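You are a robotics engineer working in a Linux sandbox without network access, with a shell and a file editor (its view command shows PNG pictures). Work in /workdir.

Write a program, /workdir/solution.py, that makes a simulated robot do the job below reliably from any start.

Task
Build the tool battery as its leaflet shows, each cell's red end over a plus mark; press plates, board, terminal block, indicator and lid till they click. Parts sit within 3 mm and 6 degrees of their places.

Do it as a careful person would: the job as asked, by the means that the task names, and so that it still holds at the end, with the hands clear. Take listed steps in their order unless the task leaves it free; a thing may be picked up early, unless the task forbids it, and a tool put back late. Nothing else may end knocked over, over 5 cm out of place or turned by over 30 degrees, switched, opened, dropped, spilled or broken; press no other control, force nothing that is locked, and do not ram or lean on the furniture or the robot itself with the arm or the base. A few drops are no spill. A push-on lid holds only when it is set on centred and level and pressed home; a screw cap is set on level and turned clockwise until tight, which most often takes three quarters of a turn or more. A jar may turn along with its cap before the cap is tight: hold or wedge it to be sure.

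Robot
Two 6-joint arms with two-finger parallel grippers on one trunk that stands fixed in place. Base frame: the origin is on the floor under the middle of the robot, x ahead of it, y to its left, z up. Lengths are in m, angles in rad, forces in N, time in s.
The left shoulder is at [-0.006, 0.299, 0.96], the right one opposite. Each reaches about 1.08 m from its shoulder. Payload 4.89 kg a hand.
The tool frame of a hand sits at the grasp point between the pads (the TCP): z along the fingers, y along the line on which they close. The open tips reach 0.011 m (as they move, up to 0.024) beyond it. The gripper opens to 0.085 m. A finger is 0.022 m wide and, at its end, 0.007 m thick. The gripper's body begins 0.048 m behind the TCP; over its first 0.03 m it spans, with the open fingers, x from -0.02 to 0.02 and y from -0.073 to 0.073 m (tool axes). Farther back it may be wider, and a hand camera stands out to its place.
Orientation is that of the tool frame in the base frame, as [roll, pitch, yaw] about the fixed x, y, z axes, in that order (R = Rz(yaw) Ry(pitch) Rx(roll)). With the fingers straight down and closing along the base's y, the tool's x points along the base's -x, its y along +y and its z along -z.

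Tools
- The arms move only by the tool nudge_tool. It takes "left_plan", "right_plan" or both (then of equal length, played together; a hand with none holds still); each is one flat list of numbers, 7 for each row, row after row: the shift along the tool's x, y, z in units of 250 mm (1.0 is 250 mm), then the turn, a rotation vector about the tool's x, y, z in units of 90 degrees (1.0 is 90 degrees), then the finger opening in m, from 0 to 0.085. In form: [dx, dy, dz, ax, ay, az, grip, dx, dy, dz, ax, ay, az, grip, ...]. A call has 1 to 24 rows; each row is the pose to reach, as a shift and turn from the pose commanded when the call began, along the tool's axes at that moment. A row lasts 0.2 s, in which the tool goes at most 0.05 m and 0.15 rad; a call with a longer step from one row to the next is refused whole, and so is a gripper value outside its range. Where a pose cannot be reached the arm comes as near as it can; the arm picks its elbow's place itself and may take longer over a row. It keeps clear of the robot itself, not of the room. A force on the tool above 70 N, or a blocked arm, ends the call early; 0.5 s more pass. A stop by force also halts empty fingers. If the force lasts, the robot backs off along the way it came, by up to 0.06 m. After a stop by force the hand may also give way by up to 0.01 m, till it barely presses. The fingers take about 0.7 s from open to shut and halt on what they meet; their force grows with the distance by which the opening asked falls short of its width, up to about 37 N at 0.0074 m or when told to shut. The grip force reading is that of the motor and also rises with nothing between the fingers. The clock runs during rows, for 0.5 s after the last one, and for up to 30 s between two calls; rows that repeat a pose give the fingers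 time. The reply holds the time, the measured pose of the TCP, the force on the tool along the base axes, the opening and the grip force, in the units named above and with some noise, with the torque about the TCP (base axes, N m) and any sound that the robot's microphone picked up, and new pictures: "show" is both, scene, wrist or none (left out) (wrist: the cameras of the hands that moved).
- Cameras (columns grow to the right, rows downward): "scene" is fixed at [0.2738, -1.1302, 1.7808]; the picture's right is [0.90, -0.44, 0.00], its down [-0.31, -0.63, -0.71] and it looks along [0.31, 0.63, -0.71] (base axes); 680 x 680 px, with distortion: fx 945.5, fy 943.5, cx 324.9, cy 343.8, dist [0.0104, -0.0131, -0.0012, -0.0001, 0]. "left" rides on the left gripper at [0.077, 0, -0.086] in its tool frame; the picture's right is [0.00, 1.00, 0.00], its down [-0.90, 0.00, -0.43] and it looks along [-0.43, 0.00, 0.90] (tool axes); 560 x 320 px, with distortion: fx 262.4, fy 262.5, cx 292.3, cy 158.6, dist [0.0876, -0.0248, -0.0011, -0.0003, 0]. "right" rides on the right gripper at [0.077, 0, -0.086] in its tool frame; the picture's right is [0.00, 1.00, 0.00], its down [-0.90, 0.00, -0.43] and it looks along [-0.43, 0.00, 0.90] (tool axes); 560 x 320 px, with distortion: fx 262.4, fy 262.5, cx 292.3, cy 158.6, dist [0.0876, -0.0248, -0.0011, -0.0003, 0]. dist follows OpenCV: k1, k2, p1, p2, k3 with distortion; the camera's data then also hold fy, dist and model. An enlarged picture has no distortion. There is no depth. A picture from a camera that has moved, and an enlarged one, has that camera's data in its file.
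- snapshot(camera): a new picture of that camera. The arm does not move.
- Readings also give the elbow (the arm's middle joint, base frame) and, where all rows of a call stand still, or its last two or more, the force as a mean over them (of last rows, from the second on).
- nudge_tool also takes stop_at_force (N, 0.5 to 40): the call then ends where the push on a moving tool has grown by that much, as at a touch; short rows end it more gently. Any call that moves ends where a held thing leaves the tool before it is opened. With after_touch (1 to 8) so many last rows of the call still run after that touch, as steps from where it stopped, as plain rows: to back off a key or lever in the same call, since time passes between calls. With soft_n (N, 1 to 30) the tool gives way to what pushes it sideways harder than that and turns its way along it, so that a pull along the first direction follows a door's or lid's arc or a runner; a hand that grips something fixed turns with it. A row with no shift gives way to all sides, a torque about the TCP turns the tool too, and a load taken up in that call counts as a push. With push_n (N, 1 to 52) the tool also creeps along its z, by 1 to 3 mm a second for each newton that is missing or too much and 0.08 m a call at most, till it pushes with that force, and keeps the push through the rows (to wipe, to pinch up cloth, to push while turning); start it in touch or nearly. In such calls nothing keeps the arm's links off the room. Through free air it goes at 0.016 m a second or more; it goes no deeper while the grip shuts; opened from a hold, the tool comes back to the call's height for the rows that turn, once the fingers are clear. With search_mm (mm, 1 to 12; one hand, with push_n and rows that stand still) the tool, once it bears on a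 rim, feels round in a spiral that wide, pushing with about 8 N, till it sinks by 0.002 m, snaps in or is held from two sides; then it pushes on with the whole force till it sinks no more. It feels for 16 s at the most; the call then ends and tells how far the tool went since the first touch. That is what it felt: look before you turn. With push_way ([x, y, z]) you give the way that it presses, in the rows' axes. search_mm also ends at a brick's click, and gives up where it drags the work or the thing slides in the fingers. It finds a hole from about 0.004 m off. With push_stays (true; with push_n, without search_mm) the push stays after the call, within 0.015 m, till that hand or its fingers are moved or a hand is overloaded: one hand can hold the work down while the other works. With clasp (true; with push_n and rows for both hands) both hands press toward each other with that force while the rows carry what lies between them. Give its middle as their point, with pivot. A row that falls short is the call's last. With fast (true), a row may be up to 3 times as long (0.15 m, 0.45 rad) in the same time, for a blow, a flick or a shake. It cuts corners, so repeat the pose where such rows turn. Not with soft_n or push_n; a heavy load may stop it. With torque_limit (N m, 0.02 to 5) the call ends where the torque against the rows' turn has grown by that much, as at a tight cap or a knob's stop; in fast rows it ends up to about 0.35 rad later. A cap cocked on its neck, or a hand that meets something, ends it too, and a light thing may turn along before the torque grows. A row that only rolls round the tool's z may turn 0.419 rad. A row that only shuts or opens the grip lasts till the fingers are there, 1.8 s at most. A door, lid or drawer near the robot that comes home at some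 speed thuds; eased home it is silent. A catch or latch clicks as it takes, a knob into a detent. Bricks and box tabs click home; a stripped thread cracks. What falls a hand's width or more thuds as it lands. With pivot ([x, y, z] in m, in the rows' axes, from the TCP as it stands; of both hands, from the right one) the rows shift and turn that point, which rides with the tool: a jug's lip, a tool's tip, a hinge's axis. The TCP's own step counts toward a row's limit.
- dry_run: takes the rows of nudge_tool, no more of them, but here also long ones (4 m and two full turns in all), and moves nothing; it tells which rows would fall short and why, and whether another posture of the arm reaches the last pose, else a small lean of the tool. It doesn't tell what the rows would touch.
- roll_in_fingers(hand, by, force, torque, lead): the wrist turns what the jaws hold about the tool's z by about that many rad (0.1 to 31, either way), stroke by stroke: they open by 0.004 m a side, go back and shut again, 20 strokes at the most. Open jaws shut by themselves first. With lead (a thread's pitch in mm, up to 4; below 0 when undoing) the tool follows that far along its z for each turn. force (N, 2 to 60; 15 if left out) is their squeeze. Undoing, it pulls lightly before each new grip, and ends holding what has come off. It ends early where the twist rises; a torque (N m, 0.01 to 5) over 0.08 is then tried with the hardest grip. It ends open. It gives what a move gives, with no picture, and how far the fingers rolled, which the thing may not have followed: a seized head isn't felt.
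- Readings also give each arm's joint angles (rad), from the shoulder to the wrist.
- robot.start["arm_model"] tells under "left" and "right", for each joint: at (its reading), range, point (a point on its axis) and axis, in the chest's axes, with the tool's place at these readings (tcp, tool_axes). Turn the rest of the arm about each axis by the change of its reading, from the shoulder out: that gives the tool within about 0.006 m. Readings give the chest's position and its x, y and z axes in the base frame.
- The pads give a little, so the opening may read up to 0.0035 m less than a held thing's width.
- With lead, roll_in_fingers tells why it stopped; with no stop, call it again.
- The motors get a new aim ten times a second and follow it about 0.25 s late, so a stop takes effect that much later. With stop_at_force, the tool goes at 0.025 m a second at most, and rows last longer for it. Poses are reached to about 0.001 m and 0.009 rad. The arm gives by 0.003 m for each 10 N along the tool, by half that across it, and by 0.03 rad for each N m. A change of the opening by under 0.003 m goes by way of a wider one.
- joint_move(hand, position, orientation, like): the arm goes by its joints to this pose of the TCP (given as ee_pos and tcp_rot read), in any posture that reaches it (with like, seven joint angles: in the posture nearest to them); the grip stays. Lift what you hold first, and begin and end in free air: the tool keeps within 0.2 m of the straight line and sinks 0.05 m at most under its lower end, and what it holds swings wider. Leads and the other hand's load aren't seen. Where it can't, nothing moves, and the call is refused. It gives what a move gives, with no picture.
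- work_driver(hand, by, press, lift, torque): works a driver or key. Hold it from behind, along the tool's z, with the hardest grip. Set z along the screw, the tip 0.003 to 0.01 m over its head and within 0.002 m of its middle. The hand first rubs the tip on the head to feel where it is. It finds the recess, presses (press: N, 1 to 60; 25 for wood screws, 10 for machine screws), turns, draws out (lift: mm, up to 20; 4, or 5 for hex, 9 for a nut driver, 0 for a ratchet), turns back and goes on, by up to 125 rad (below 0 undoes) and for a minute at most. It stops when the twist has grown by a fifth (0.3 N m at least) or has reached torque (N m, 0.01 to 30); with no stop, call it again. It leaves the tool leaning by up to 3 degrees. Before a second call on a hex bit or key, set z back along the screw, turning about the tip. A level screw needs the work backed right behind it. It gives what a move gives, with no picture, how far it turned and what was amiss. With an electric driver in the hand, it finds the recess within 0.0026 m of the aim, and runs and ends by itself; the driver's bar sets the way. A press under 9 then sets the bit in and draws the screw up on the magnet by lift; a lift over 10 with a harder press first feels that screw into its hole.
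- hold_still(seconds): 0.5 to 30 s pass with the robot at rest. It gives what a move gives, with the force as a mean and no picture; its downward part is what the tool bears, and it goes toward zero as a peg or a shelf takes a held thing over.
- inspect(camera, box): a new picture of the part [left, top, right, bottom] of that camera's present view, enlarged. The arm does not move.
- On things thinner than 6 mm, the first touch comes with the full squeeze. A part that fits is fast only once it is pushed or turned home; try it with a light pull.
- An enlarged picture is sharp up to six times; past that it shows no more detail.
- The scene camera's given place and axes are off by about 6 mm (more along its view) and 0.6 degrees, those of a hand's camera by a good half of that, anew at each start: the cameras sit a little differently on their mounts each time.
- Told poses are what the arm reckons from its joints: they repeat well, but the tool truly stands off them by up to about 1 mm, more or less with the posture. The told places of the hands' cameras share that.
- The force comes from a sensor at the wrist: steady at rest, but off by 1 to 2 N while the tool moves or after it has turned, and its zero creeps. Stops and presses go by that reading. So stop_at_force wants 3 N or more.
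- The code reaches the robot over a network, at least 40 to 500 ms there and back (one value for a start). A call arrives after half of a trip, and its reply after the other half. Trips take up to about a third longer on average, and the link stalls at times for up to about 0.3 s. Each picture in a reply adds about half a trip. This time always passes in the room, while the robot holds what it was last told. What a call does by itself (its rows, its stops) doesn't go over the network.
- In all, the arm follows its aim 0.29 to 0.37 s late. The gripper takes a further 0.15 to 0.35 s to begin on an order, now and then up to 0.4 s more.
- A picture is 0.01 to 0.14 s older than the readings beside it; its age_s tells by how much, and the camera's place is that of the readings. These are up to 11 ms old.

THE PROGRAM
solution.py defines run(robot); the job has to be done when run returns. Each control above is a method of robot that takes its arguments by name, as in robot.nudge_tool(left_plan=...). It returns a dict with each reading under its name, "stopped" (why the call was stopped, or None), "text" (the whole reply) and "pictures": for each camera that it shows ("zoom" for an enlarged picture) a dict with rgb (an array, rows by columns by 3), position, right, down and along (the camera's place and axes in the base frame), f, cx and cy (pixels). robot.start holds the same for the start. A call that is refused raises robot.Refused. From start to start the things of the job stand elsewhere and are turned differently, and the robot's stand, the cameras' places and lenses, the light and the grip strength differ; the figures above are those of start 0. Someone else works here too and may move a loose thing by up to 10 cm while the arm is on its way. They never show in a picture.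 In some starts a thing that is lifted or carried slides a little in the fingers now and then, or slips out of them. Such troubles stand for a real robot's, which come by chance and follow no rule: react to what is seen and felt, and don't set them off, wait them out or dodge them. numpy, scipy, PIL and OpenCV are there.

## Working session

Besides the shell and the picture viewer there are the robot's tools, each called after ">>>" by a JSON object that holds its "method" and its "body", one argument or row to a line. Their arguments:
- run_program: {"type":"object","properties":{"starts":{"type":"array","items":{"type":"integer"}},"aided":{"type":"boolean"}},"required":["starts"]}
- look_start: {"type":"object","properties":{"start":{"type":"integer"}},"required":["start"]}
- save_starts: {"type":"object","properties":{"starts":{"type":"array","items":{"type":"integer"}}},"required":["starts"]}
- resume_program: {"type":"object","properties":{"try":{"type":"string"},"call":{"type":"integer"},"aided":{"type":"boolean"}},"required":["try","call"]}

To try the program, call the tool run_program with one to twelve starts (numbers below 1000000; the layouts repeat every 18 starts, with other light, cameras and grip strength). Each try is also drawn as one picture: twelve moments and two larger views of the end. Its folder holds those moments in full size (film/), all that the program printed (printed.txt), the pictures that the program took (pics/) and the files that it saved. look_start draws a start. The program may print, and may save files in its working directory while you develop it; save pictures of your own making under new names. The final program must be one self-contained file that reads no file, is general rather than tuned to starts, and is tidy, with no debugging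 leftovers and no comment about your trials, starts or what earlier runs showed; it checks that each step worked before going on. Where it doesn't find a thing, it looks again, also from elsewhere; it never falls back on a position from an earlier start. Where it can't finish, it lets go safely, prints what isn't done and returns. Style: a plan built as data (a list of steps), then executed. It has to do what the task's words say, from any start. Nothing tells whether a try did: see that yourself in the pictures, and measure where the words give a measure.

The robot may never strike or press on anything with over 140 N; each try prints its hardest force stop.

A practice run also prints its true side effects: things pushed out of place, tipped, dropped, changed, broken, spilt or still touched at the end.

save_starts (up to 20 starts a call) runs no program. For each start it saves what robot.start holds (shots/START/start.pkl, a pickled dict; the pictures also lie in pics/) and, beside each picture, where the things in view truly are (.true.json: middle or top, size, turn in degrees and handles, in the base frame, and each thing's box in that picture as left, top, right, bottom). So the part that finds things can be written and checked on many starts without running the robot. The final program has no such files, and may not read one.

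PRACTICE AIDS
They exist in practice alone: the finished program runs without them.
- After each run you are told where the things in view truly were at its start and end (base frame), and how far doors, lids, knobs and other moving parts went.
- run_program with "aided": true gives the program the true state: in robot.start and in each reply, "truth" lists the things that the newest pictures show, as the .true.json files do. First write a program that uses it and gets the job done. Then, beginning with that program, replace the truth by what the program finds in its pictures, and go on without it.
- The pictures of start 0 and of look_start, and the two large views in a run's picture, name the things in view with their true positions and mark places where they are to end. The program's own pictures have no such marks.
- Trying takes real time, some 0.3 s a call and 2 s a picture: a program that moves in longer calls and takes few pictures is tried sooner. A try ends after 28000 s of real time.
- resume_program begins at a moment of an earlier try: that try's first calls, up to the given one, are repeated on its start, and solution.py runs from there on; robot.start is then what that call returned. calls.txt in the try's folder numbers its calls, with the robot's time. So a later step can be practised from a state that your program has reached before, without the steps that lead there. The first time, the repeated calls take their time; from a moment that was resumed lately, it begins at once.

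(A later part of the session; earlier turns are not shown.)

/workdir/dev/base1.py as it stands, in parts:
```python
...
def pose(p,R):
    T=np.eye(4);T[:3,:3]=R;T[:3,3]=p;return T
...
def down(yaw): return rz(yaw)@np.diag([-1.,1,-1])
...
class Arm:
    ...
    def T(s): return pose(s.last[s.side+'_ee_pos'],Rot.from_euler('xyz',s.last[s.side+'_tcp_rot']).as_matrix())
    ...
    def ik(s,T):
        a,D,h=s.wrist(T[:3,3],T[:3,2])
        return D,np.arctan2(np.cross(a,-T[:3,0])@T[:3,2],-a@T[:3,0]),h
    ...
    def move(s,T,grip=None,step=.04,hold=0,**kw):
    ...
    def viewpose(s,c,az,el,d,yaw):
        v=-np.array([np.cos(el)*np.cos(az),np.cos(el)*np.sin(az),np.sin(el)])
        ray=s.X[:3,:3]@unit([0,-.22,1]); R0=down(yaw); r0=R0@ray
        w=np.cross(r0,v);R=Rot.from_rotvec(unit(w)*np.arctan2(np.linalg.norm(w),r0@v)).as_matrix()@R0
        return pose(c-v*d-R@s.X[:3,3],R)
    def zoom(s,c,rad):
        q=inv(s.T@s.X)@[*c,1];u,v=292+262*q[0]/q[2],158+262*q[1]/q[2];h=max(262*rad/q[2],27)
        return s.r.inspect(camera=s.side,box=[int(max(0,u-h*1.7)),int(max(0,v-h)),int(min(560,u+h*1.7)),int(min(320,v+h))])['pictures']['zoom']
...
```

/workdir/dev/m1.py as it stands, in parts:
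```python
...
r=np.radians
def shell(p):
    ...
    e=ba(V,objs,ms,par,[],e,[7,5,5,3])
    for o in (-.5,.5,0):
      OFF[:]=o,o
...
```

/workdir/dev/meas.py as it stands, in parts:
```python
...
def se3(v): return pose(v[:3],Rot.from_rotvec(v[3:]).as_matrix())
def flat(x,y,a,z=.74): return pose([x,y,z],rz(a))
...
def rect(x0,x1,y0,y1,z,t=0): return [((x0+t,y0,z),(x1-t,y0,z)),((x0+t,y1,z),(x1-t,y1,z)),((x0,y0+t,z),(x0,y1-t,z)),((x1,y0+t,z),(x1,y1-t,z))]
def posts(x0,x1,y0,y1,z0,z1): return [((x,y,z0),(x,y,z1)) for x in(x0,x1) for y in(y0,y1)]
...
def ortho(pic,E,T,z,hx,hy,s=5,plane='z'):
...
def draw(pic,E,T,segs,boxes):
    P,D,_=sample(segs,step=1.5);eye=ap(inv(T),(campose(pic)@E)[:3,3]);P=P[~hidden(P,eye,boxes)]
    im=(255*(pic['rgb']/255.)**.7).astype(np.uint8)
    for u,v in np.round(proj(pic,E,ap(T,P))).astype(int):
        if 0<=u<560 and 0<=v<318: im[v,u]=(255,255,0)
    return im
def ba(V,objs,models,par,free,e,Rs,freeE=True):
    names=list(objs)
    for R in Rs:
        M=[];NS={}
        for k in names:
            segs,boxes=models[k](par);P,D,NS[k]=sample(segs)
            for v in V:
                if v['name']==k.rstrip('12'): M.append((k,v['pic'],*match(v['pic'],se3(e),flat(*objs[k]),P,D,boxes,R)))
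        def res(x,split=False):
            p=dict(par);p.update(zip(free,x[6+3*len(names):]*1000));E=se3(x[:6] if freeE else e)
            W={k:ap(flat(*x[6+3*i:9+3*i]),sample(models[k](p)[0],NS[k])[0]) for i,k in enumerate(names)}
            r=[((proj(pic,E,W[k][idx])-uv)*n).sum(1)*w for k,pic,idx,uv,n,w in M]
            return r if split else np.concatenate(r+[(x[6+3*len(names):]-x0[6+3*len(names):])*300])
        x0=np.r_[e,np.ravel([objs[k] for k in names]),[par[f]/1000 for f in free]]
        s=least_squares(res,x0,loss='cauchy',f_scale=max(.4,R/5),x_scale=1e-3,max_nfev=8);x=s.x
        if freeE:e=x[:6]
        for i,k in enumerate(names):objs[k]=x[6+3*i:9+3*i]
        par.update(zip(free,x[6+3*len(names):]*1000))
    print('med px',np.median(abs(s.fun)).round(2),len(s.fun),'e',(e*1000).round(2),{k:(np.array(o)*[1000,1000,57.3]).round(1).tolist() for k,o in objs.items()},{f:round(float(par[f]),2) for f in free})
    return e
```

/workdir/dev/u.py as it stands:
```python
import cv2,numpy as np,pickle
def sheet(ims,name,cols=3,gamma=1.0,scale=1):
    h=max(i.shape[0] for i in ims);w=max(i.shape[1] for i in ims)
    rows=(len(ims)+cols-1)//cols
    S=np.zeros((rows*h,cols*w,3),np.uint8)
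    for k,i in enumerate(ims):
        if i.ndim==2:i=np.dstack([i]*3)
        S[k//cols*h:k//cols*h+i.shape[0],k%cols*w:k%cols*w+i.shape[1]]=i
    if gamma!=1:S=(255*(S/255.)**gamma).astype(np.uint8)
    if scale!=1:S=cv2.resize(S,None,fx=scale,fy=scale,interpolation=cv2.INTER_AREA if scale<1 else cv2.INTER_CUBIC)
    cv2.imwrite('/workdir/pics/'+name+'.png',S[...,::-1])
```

View /workdir/pics/a.png

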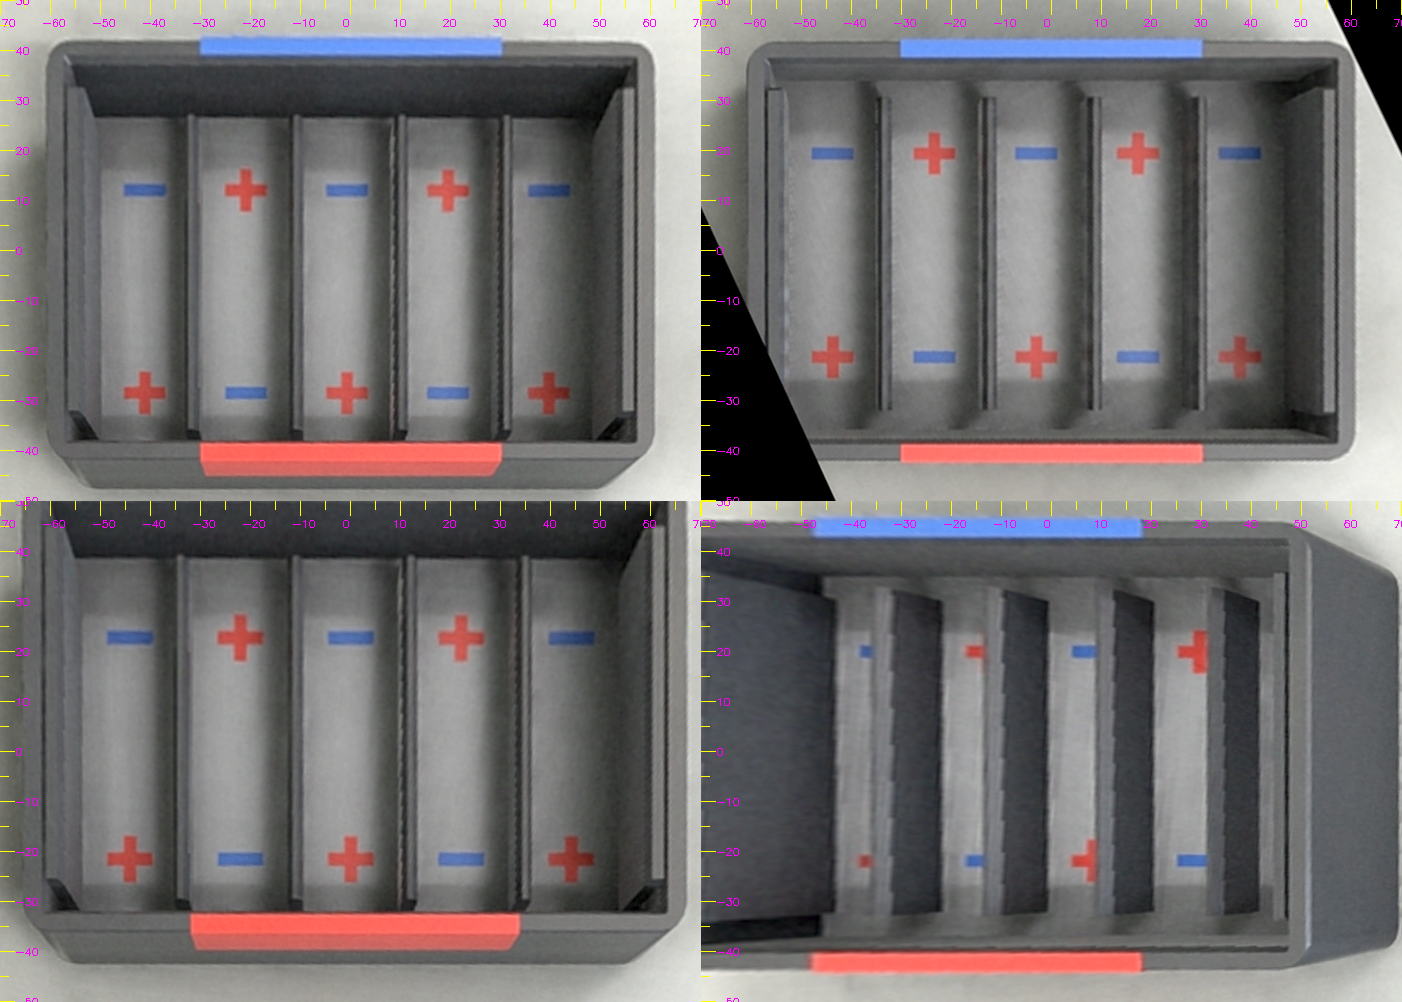

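```bash
cd /workdir/dev; python3 -c "
from meas import *
V=pickle.load(open('../runs/004_start10/views.pkl','rb'));e,objs=pickle.load(open('cal.pkl','rb'))[10]
ims=[]
for k,z,h in [('board',5,40),('lid',42,80),('ind',20,20),('term',22,20)]:
    S=[v for v in V if v['name']==k];v=max(S,key=lambda v:v['el']);print(k,v['c'],[(v['az'],v['el']) for v in S])
    ims.append(ortho(v['pic'],se3(e),flat(*v['c'][:2],0),z,h,h,200//h if h<80 else 2.5))
sheet(ims,'a',4)
sheet([v['pic']['rgb'][:,70:490] for k in ['cover','lid','board','cell'] for v in V if v['name']==k and v['el']<45]+[v['pic']['rgb'][:,70:490] for k in ['catch','ind','term','spacer'] for v in V if v['name']==k and v['el']==40],'b',4,.7)
"
```

```text
board [ 0.75140187 -0.21921528  0.745     ] [(180, 89), (180, 40), (120, 42), (90, 65), (20, 80), (-120, 42), (-90, 65), (-30, 70)]
lid [ 0.91800476 -0.46125627  0.765     ] [(180, 40), (120, 42), (90, 65), (20, 80), (-120, 42), (-90, 65), (-30, 70)]
ind [ 0.71541451 -0.31844377  0.75      ] [(180, 89), (180, 40), (120, 42), (90, 65), (20, 80), (-120, 42), (-90, 65), (-30, 70)]
term [ 0.79139584 -0.36398729  0.75      ] [(180, 89), (180, 40), (120, 42), (90, 65), (20, 80), (-120, 42), (-90, 65), (-30, 70)]
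```

View /workdir/pics/a.png

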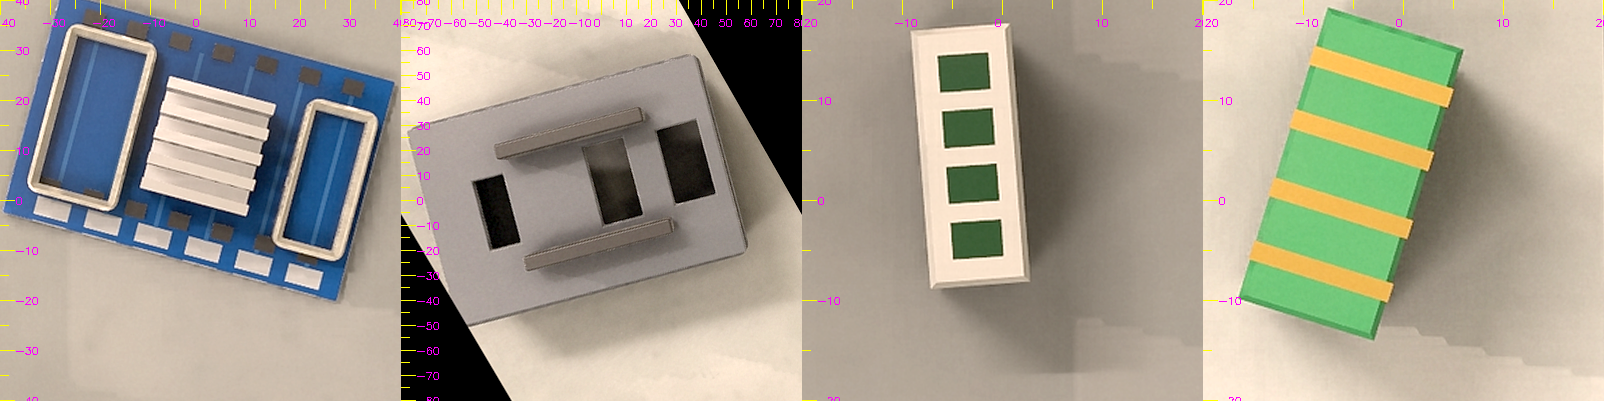

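View /workdir/pics/b.png

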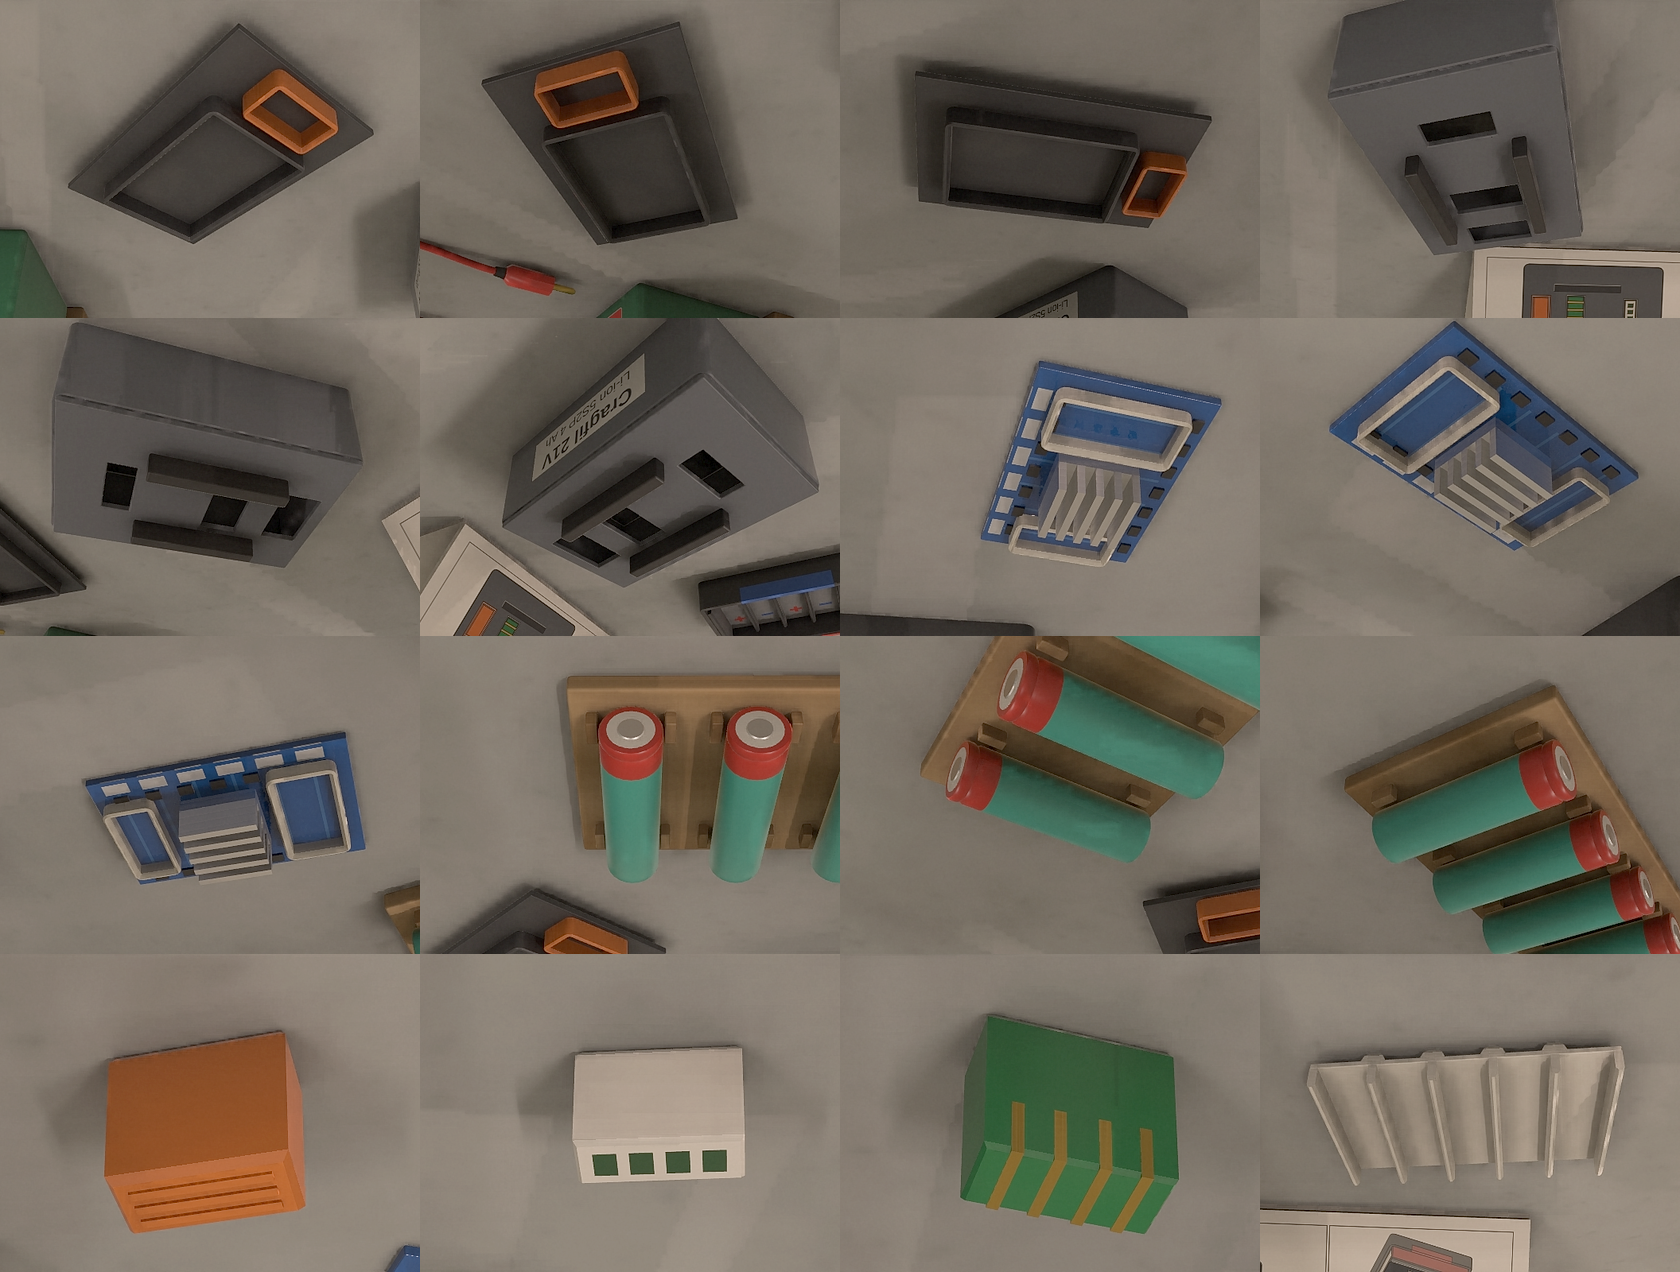

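```bash
cd /workdir/dev; python3 - <<'E'
s=open('meas.py').read()
s=s.replace("s=least_squares(res,x0,loss='cauchy',f_scale=max(.4,R/5),x_scale=1e-3,max_nfev=8);x=s.x","""r0=res(x0);J=np.column_stack([(res(x0+d*1e-5)-r0)/1e-5 for d in np.eye(len(x0))]);dx=0*x0
        for it in range(25):
            fun=r0+J@dx;w=1/(1+(fun/max(.5,R/4))**2)
            dx=-np.linalg.solve(J.T@(J*w[:,None])+np.eye(len(x0)),J.T@(w*r0))
        x=x0+dx""").replace("s.fun","fun")
open('meas.py','w').write(s)
E
cat > m2.py <<'E'
from m1 import *
import sys
def block(p):
    X,Y,H=p['X'],p['Y'],p['H']
    return rect(-X,X,-Y,Y,H)+posts(-X,X,-Y,Y,1,H-1)+rect(-X,X,-Y,Y,p['z0']),[(-X,X,-Y,Y,0,H)]
def ind(p):
    S,B=block(p)
    for i in(-1.5,-.5,.5,1.5):S+=rect(-p['a'],p['a'],i*p['p']-p['b'],i*p['p']+p['b'],p['T'])
    return S,B
def term(p):
    S,B=block(p)
    for i in(-1.5,-.5,.5,1.5):S+=rect(-6,6,i*p['p']-p['b'],i*p['p']+p['b'],p['T'])[:2]
    return S,B
def catch(p):
    S,B=block(p);return S+rect(-p['a'],p['a'],-p['b'],p['b'],p['T']),B+[(-p['a'],p['a'],-p['b'],p['b'],0,p['T'])]
def ring(p,k,z0,t=3):
    c,X,Y,H,x,y,h=[p[k+n] for n in 'cXYHxyh']
    w=X-x
    return rect(c-X,c+X,-Y,Y,H,t)+rect(c-X,c+X,-Y,Y,z0,t)+rect(c-x,c+x,-y,y,z0,1)+rect(c-x,c+x,-y,y,h,1),[(c-X,c-x,-Y,Y,z0,h),(c+x,c+X,-Y,Y,z0,h),(c-X,c+X,-Y,-y,z0,h),(c-X,c+X,y,Y,z0,h)]
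def rp(k,*v): return {k+n:x for n,x in zip('cXYHxyh',v)}
def board(p):
    X,Y,H=p['X'],p['Y'],p['H'];S=rect(-X,X,-Y,Y,H)+rect(-X,X,-Y,Y,0);B=[(-X,X,-Y,Y,0,H)]
    for k in 'ti': s,b=ring(p,k,H);S+=s;B+=b
    c,x,h=p['hc'],p['hx'],p['hh']
    for i in range(-2,3):
        y=i*p['fp'];S+=rect(c-x,c+x,y-p['ft'],y+p['ft'],h);B+=[(c-x,c+x,y-p['ft'],y+p['ft'],0,h)]
    return S,B+[(c-x,c+x,-10,10,0,9)]
def cover(p):
    X,Y,H=p['X'],p['Y'],p['H'];S=rect(-X,X,-Y,Y,H)+rect(-X,X,-Y,Y,p['z0']);B=[(-X,X,-Y,Y,p['z0'],H)]
    for k in 'to': s,b=ring(p,k,H);S+=s;B+=b
    return S,B
def lid(p):
    X,Y,H=p['X'],p['Y'],p['H'];S=rect(-X,X,-Y,Y,H,4)+rect(-X,X,-Y,Y,p['z0'],4);B=[(-X,X,-Y,Y,0,H)]
    for k in 'itc': S+=rect(p[k+'c']-p[k+'x'],p[k+'c']+p[k+'x'],-p[k+'y'],p[k+'y'],p['T'])
    for s in(-1,1):
        b=(p['r0'],p['r1'],*sorted([s*p['ry0'],s*p['ry1']]));S+=rect(*b,p['T'])+rect(*b,p['rh']);B+=[(*b,0,p['rh'])]
    return S,B
def spacer(p):
    X,Y,H=p['X'],p['Y'],p['H'];S=rect(-X,X,-Y,Y,H)[:2]+rect(-X,X,-Y,Y,p['z0']);B=[(-X,X,-Y,Y,p['z0'],H)]
    for x in(-55,-33,-11,11,33,55):
        b=(x-p['t'],x+p['t'],-Y,Y);S+=rect(*b,H)[2:]+rect(*b,p['h'])[2:]+posts(*b,H+1,p['h']);B+=[(*b,H,p['h']),(x-.7,x+.7,-Y,Y,H,p['T'])]
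        S+=rect(x-.5,x+.5,-Y,Y,p['T'])[2:]
    return S,B
cal=pickle.load(open('cal.pkl','rb'));V=pickle.load(open('../runs/004_start10/views.pkl','rb'));e=cal[10][0]
J=dict(ind=(ind,[.7122,-.314,r(4)],dict(X=5,Y=13,H=20,z0=.5,a=2.5,b=1.8,p=5.6,T=21)),
term=(term,[.786,-.3613,r(-17)],dict(X=7,Y=15,H=22,z0=.5,b=1,p=7,T=23)),
catch=(catch,[.665,-.258,r(-167)],dict(X=7,Y=14,H=23,z0=.5,a=5,b=12,T=25)),
board=(board,[.7514,-.2082,r(165)],dict(X=35,Y=23,H=2,hc=-1.5,hx=11,hh=16,fp=4.6,ft=1,**rp('t',22.5,9.5,17.5,6,7.5,15.5,5),**rp('i',-26,7.5,15.5,6,5.5,13.5,5))),
cover=(cover,[.842,-.613,r(139)],dict(X=56.5,Y=37.5,H=8.5,z0=6,**rp('t',-12,38,26,17,35.5,23.5,15),**rp('o',42,10,17,17,7.5,14.5,15))),
lid=(lid,[.9085,-.4575,r(15)],dict(X=61,Y=42,H=42,z0=0,T=43,ic=-34,ix=6.5,iy=14.5,tc=14,tx=8.5,ty=16.5,cc=44,cx=8.5,cy=15.5,r0=-27,r1=33,ry0=20,ry1=26,rh=51)),
spacer=(spacer,[.968,-.073,r(-85)],dict(X=56.5,Y=32.5,H=7,z0=5,t=1.5,h=15,T=17)))
ims=[];out={}
for k,(m,o,p) in J.items():
    objs={k:o};print(k)
    R=[20,12,8,5,4,3] if k in('ind','term','catch') else [8,6,5,4,3,3,2,2]
    ba(V,objs,{k:m},p,list(p),e,R,False);out[k]=(objs[k],p)
    S=[v for v in V if v['name']==k]
    if k in('board','cover','lid','spacer'): ims+=[draw(v['pic'],se3(e),flat(*objs[k]),*m(p))[:,70:490] for v in (S[0],S[-1])]
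pickle.dump(out,open('fit10.pkl','wb'))
sheet(ims,'a',3,scale=1.3)
E
sed -i 's/for o in (-.5,.5,0)/for o in (0,0)/' m1.py; python3 m1.py | sed -n '4p;8p'; python3 m2.py
```

```text
med px 0.37 4838 e [ 0.19 -2.19 -1.17 -6.81  1.68  1.99] {'shell': [873.2, -302.6, -174.9], 'plate1': [760.2, 40.2, -74.3], 'plate2': [798.9, 51.1, -74.3]} {'sx': 60.82, 'sy': 41.89, 'py': 1.98, 'ph': 43.86, 'bx': 30.12, 'by0': 38.58, 'by1': 42.21, 'bh': 22.5, 'bz': 12.13, 'pitch': 21.95, 'my': 21.97, 'ma': 4.51, 'mb': 1.26, 'mz': 4.14}
med px 0.34 5051 e [ 0.1  -1.99 -5.94  0.2   2.65 -4.52] {'shell': [887.9, -271.3, 174.0], 'plate1': [810.0, -70.5, -99.7], 'plate2': [849.5, -77.1, -99.7]} {'sx': 61.04, 'sy': 42.12, 'py': 2.12, 'ph': 43.58, 'bx': 30.24, 'by0': 38.7, 'by1': 42.27, 'bh': 22.4, 'bz': 17.25, 'pitch': 22.07, 'my': 22.02, 'ma': 4.59, 'mb': 1.3, 'mz': 3.81}
ind
med px 0.67 756 e [ 0.1  -1.99 -5.94  0.2   2.65 -4.52] {'ind': [711.7, -313.6, 4.4]} {'X': 4.97, 'Y': 13.06, 'H': 18.36, 'z0': 1.21, 'a': 2.57, 'b': 1.89, 'p': 5.6, 'T': 19.26}
term
med px 0.48 673 e [ 0.1  -1.99 -5.94  0.2   2.65 -4.52] {'term': [785.5, -361.5, -17.3]} {'X': 7.02, 'Y': 15.03, 'H': 25.26, 'z0': 1.15, 'b': 0.59, 'p': 6.81, 'T': 24.43}
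catch
med px 0.68 961 e [ 0.1  -1.99 -5.94  0.2   2.65 -4.52] {'catch': [663.9, -258.1, -166.6]} {'X': 7.01, 'Y': 14.0, 'H': 23.29, 'z0': 0.74, 'a': 6.09, 'b': 13.1, 'T': 24.98}
board
med px 0.53 3838 e [ 0.1  -1.99 -5.94  0.2   2.65 -4.52] {'board': [750.3, -208.4, 165.0]} {'X': 34.91, 'Y': 22.91, 'H': 2.03, 'hc': -1.82, 'hx': 10.64, 'hh': 14.81, 'fp': 5.01, 'ft': 1.08, 'tc': 21.64, 'tX': 8.98, 'tY': 17.17, 'tH': 6.27, 'tx': 7.25, 'ty': 15.26, 'th': 5.36, 'ic': -26.27, 'iX': 7.17, 'iY': 15.18, 'iH': 6.48, 'ix': 5.43, 'iy': 13.28, 'ih': 5.45}
cover
med px 0.29 3508 e [ 0.1  -1.99 -5.94  0.2   2.65 -4.52] {'cover': [841.5, -612.4, 139.1]} {'X': 56.55, 'Y': 37.36, 'H': 7.88, 'z0': 7.81, 'tc': -11.06, 'tX': 41.18, 'tY': 25.39, 'tH': 15.47, 'tx': 33.71, 'ty': 24.0, 'th': 14.37, 'oc': 42.2, 'oX': 11.25, 'oY': 16.83, 'oH': 16.76, 'ox': 10.39, 'oy': 14.33, 'oh': 15.58}
lid
med px 0.3 3796 e [ 0.1  -1.99 -5.94  0.2   2.65 -4.52] {'lid': [908.3, -457.4, 14.8]} {'X': 61.02, 'Y': 41.77, 'H': 40.93, 'z0': -0.35, 'T': 42.79, 'ic': -33.25, 'ix': 6.23, 'iy': 14.25, 'tc': 14.82, 'tx': 8.21, 'ty': 15.36, 'cc': 44.98, 'cx': 8.35, 'cy': 15.47, 'r0': -23.93, 'r1': 33.82, 'ry0': 19.46, 'ry1': 24.78, 'rh': 53.26}
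spacer
med px 0.33 1149 e [ 0.1  -1.99 -5.94  0.2   2.65 -4.52] {'spacer': [968.5, -73.8, -84.9]} {'X': 55.68, 'Y': 33.48, 'H': 5.23, 'z0': 5.23, 't': 0.01, 'h': 16.56, 'T': 17.26}
```

View /workdir/pics/a.png

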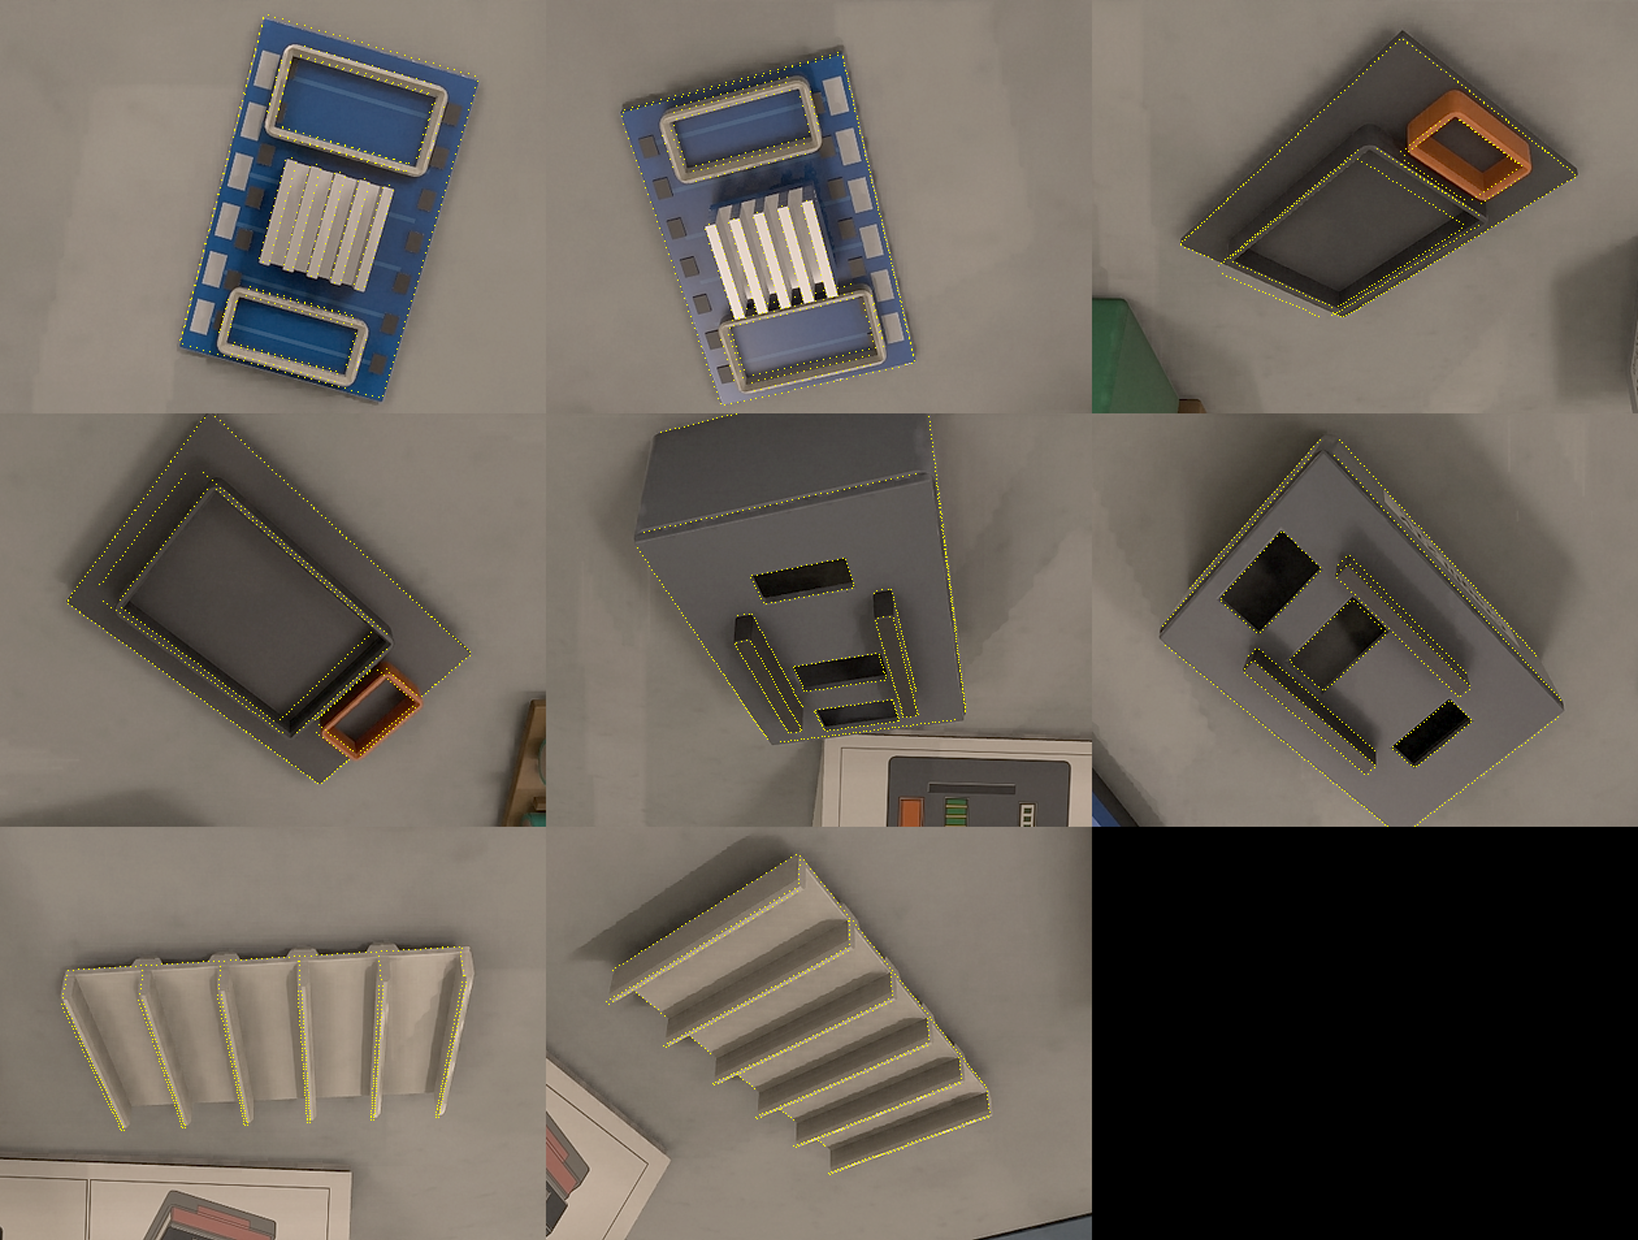

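```bash
cd /workdir/dev; sed -n '1,/^cal=/p' m2.py > m3.py; cat >> m3.py <<'E'
V=pickle.load(open('../runs/004_start3/views.pkl','rb'));e=cal[3][0]
J=dict(cover=(cover,[.8898,-.4995,r(9)],dict(X=56.5,Y=37.5,H=8.5,z0=6,**rp('t',-7,38,26,17,35.5,23.5,15),**rp('o',45,10,17,17,7.5,14.5,15))),
spacer=(spacer,[.7845,-.130,r(-44)],dict(X=56.5,Y=32.5,H=7,z0=5,t=1.5,h=15,T=17)))
T={}
for k,(m,o,p) in J.items():
    objs={k:o};print(k)
    ba(V,objs,{k:m},p,[],e,[4,3,3],False)
    ba(V,objs,{k:m},p,list(p),e,[3,2,2],False);T[k]=flat(*objs[k])
def g(k,az,el): return [v for v in V if v['name']==k and v['az']==az and v['el']==el][0]['pic']
E=se3(e);T['cell']=flat(.6395,-.548,r(-11))
sheet([ortho(g('spacer',-120,42),E,T['spacer'],-32.5,62,15,7,'y'),ortho(g('cover',120,42),E,T['cover'],37.5,62,15,7,'y'),ortho(g('cover',180,40),E,T['cover'],-56.5,62,15,7,'x'),ortho(g('cell',180,89),E,T['cell'],15,62,15,7),ortho(g('shell',180,40),E,flat(*cal[3][1]['shell']),12.5,62,15,7,'x'),ortho(g('shell',180,40),E,flat(*cal[3][1]['shell']),-53.5,62,15,7,'x')],'a',2)
sheet([ortho(g('spacer',180,89),E,T['spacer'],16,62,42,6),ortho(g('cover',20,80),E,T['cover'],17,62,42,6)],'b',2)
E
python3 m3.py; python3 -c "
import cv2,numpy as np
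a=cv2.imread('../pics/a.png');b=cv2.imread('../pics/b.png');b=cv2.copyMakeBorder(b,0,0,0,a.shape[1]-b.shape[1],0);cv2.imwrite('../pics/a.png',np.vstack([a,b]))"
```

```text
cover
med px 0.66 4759 e [ 0.19 -2.19 -1.17 -6.81  1.68  1.99] {'cover': [890.8, -499.2, 9.2]} {}
med px 0.41 4549 e [ 0.19 -2.19 -1.17 -6.81  1.68  1.99] {'cover': [890.7, -499.1, 9.1]} {'X': 56.24, 'Y': 37.17, 'H': 8.37, 'z0': 5.99, 'tc': -7.07, 'tX': 37.99, 'tY': 25.88, 'tH': 17.2, 'tx': 35.36, 'ty': 23.58, 'th': 15.56, 'oc': 45.02, 'oX': 9.91, 'oY': 16.79, 'oH': 17.23, 'ox': 7.18, 'oy': 14.31, 'oh': 15.94}
spacer
med px 0.68 8496 e [ 0.19 -2.19 -1.17 -6.81  1.68  1.99] {'spacer': [785.1, -130.3, -44.2]} {}
med px 0.48 8215 e [ 0.19 -2.19 -1.17 -6.81  1.68  1.99] {'spacer': [785.1, -130.4, -44.2]} {'X': 56.38, 'Y': 32.81, 'H': 8.03, 'z0': 5.61, 't': 1.61, 'h': 15.31, 'T': 17.27}
```

View /workdir/pics/a.png

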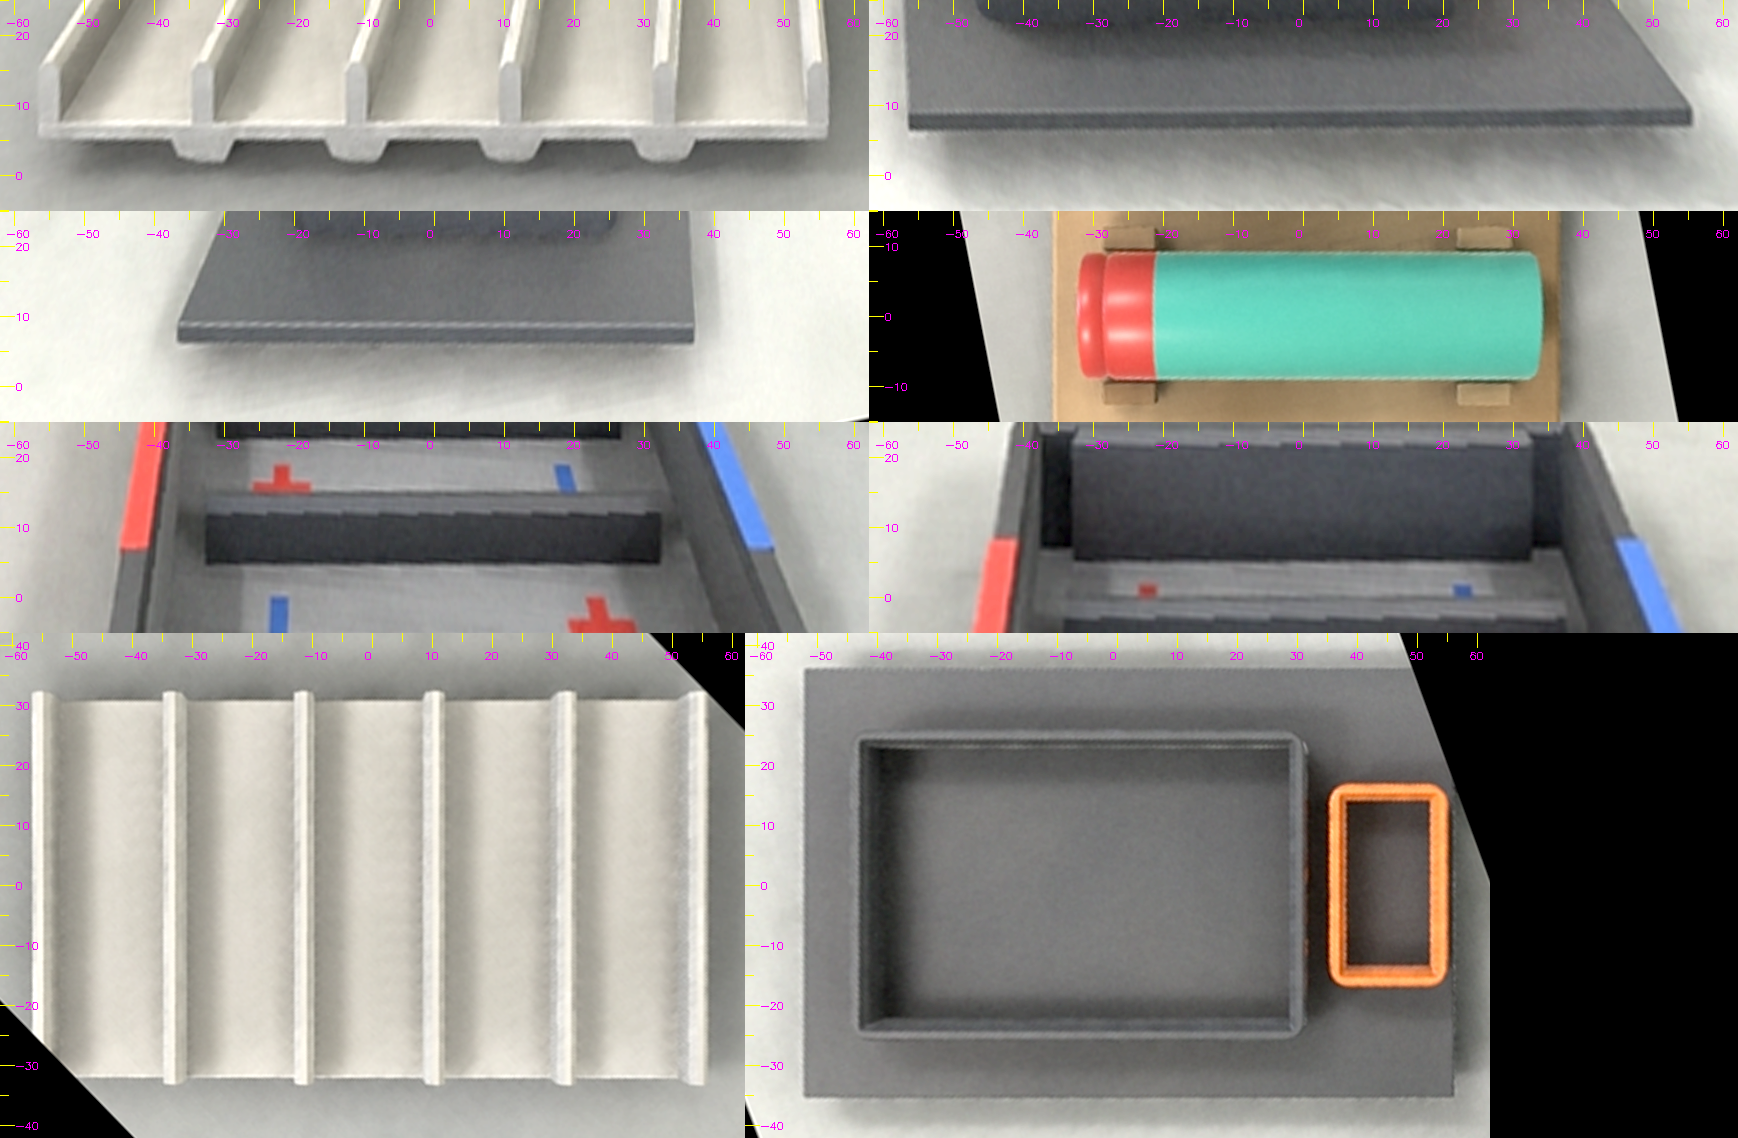

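```bash
cd /workdir
cat dev/base1.py > solution.py; cat >> solution.py <<'E'
def bestview(a,c,d,roll=None):
    best=None
    az=np.arctan2(*(a.B-c)[1::-1])
    for el in range(86,30,-4):
        for yaw in ([0] if roll is None else [roll]):
            T=a.viewpose(c,az,np.radians(el),d,yaw);D,r,h=a.ik(T)
            if D<.805 and abs(r)<2.9: return T
def run(robot):
    a=Arm(robot,'right'); l=Arm(robot,'left'); l.move(pose([.45,.4,1.1],down(0)))
    out=[]
    for x,y in [(.68,-.58),(.68,-.28),(.68,.02),(.93,.02),(.93,-.28),(.93,-.58)]:
        c=np.array([x,y,.74]);a.move(bestview(a,c,.42),hold=1)
        out.append(dict(name='survey',T=a.T,pic=robot.inspect(camera='right',box=[105,0,480,214])['pictures']['zoom']))
    c=np.array(robot.start['truth'][0]['centre']);r=np.radians
    for az,el,yaw,d in [(180,55,0,.22),(-110,65,80,.24),(-40,80,130,.3),(110,60,-70,.24),(60,80,-110,.22)]:
        T=a.viewpose(c,r(az),r(el),d,r(yaw))
        if a.ik(T)[0]>.81: continue
        a.move(T,hold=2)
        out.append(dict(name='shell',T=a.T,pic=a.zoom(c,.08)))
    pickle.dump((out,robot.start['truth']),open('views.pkl','wb'))
E
```

```text
(no output)
```

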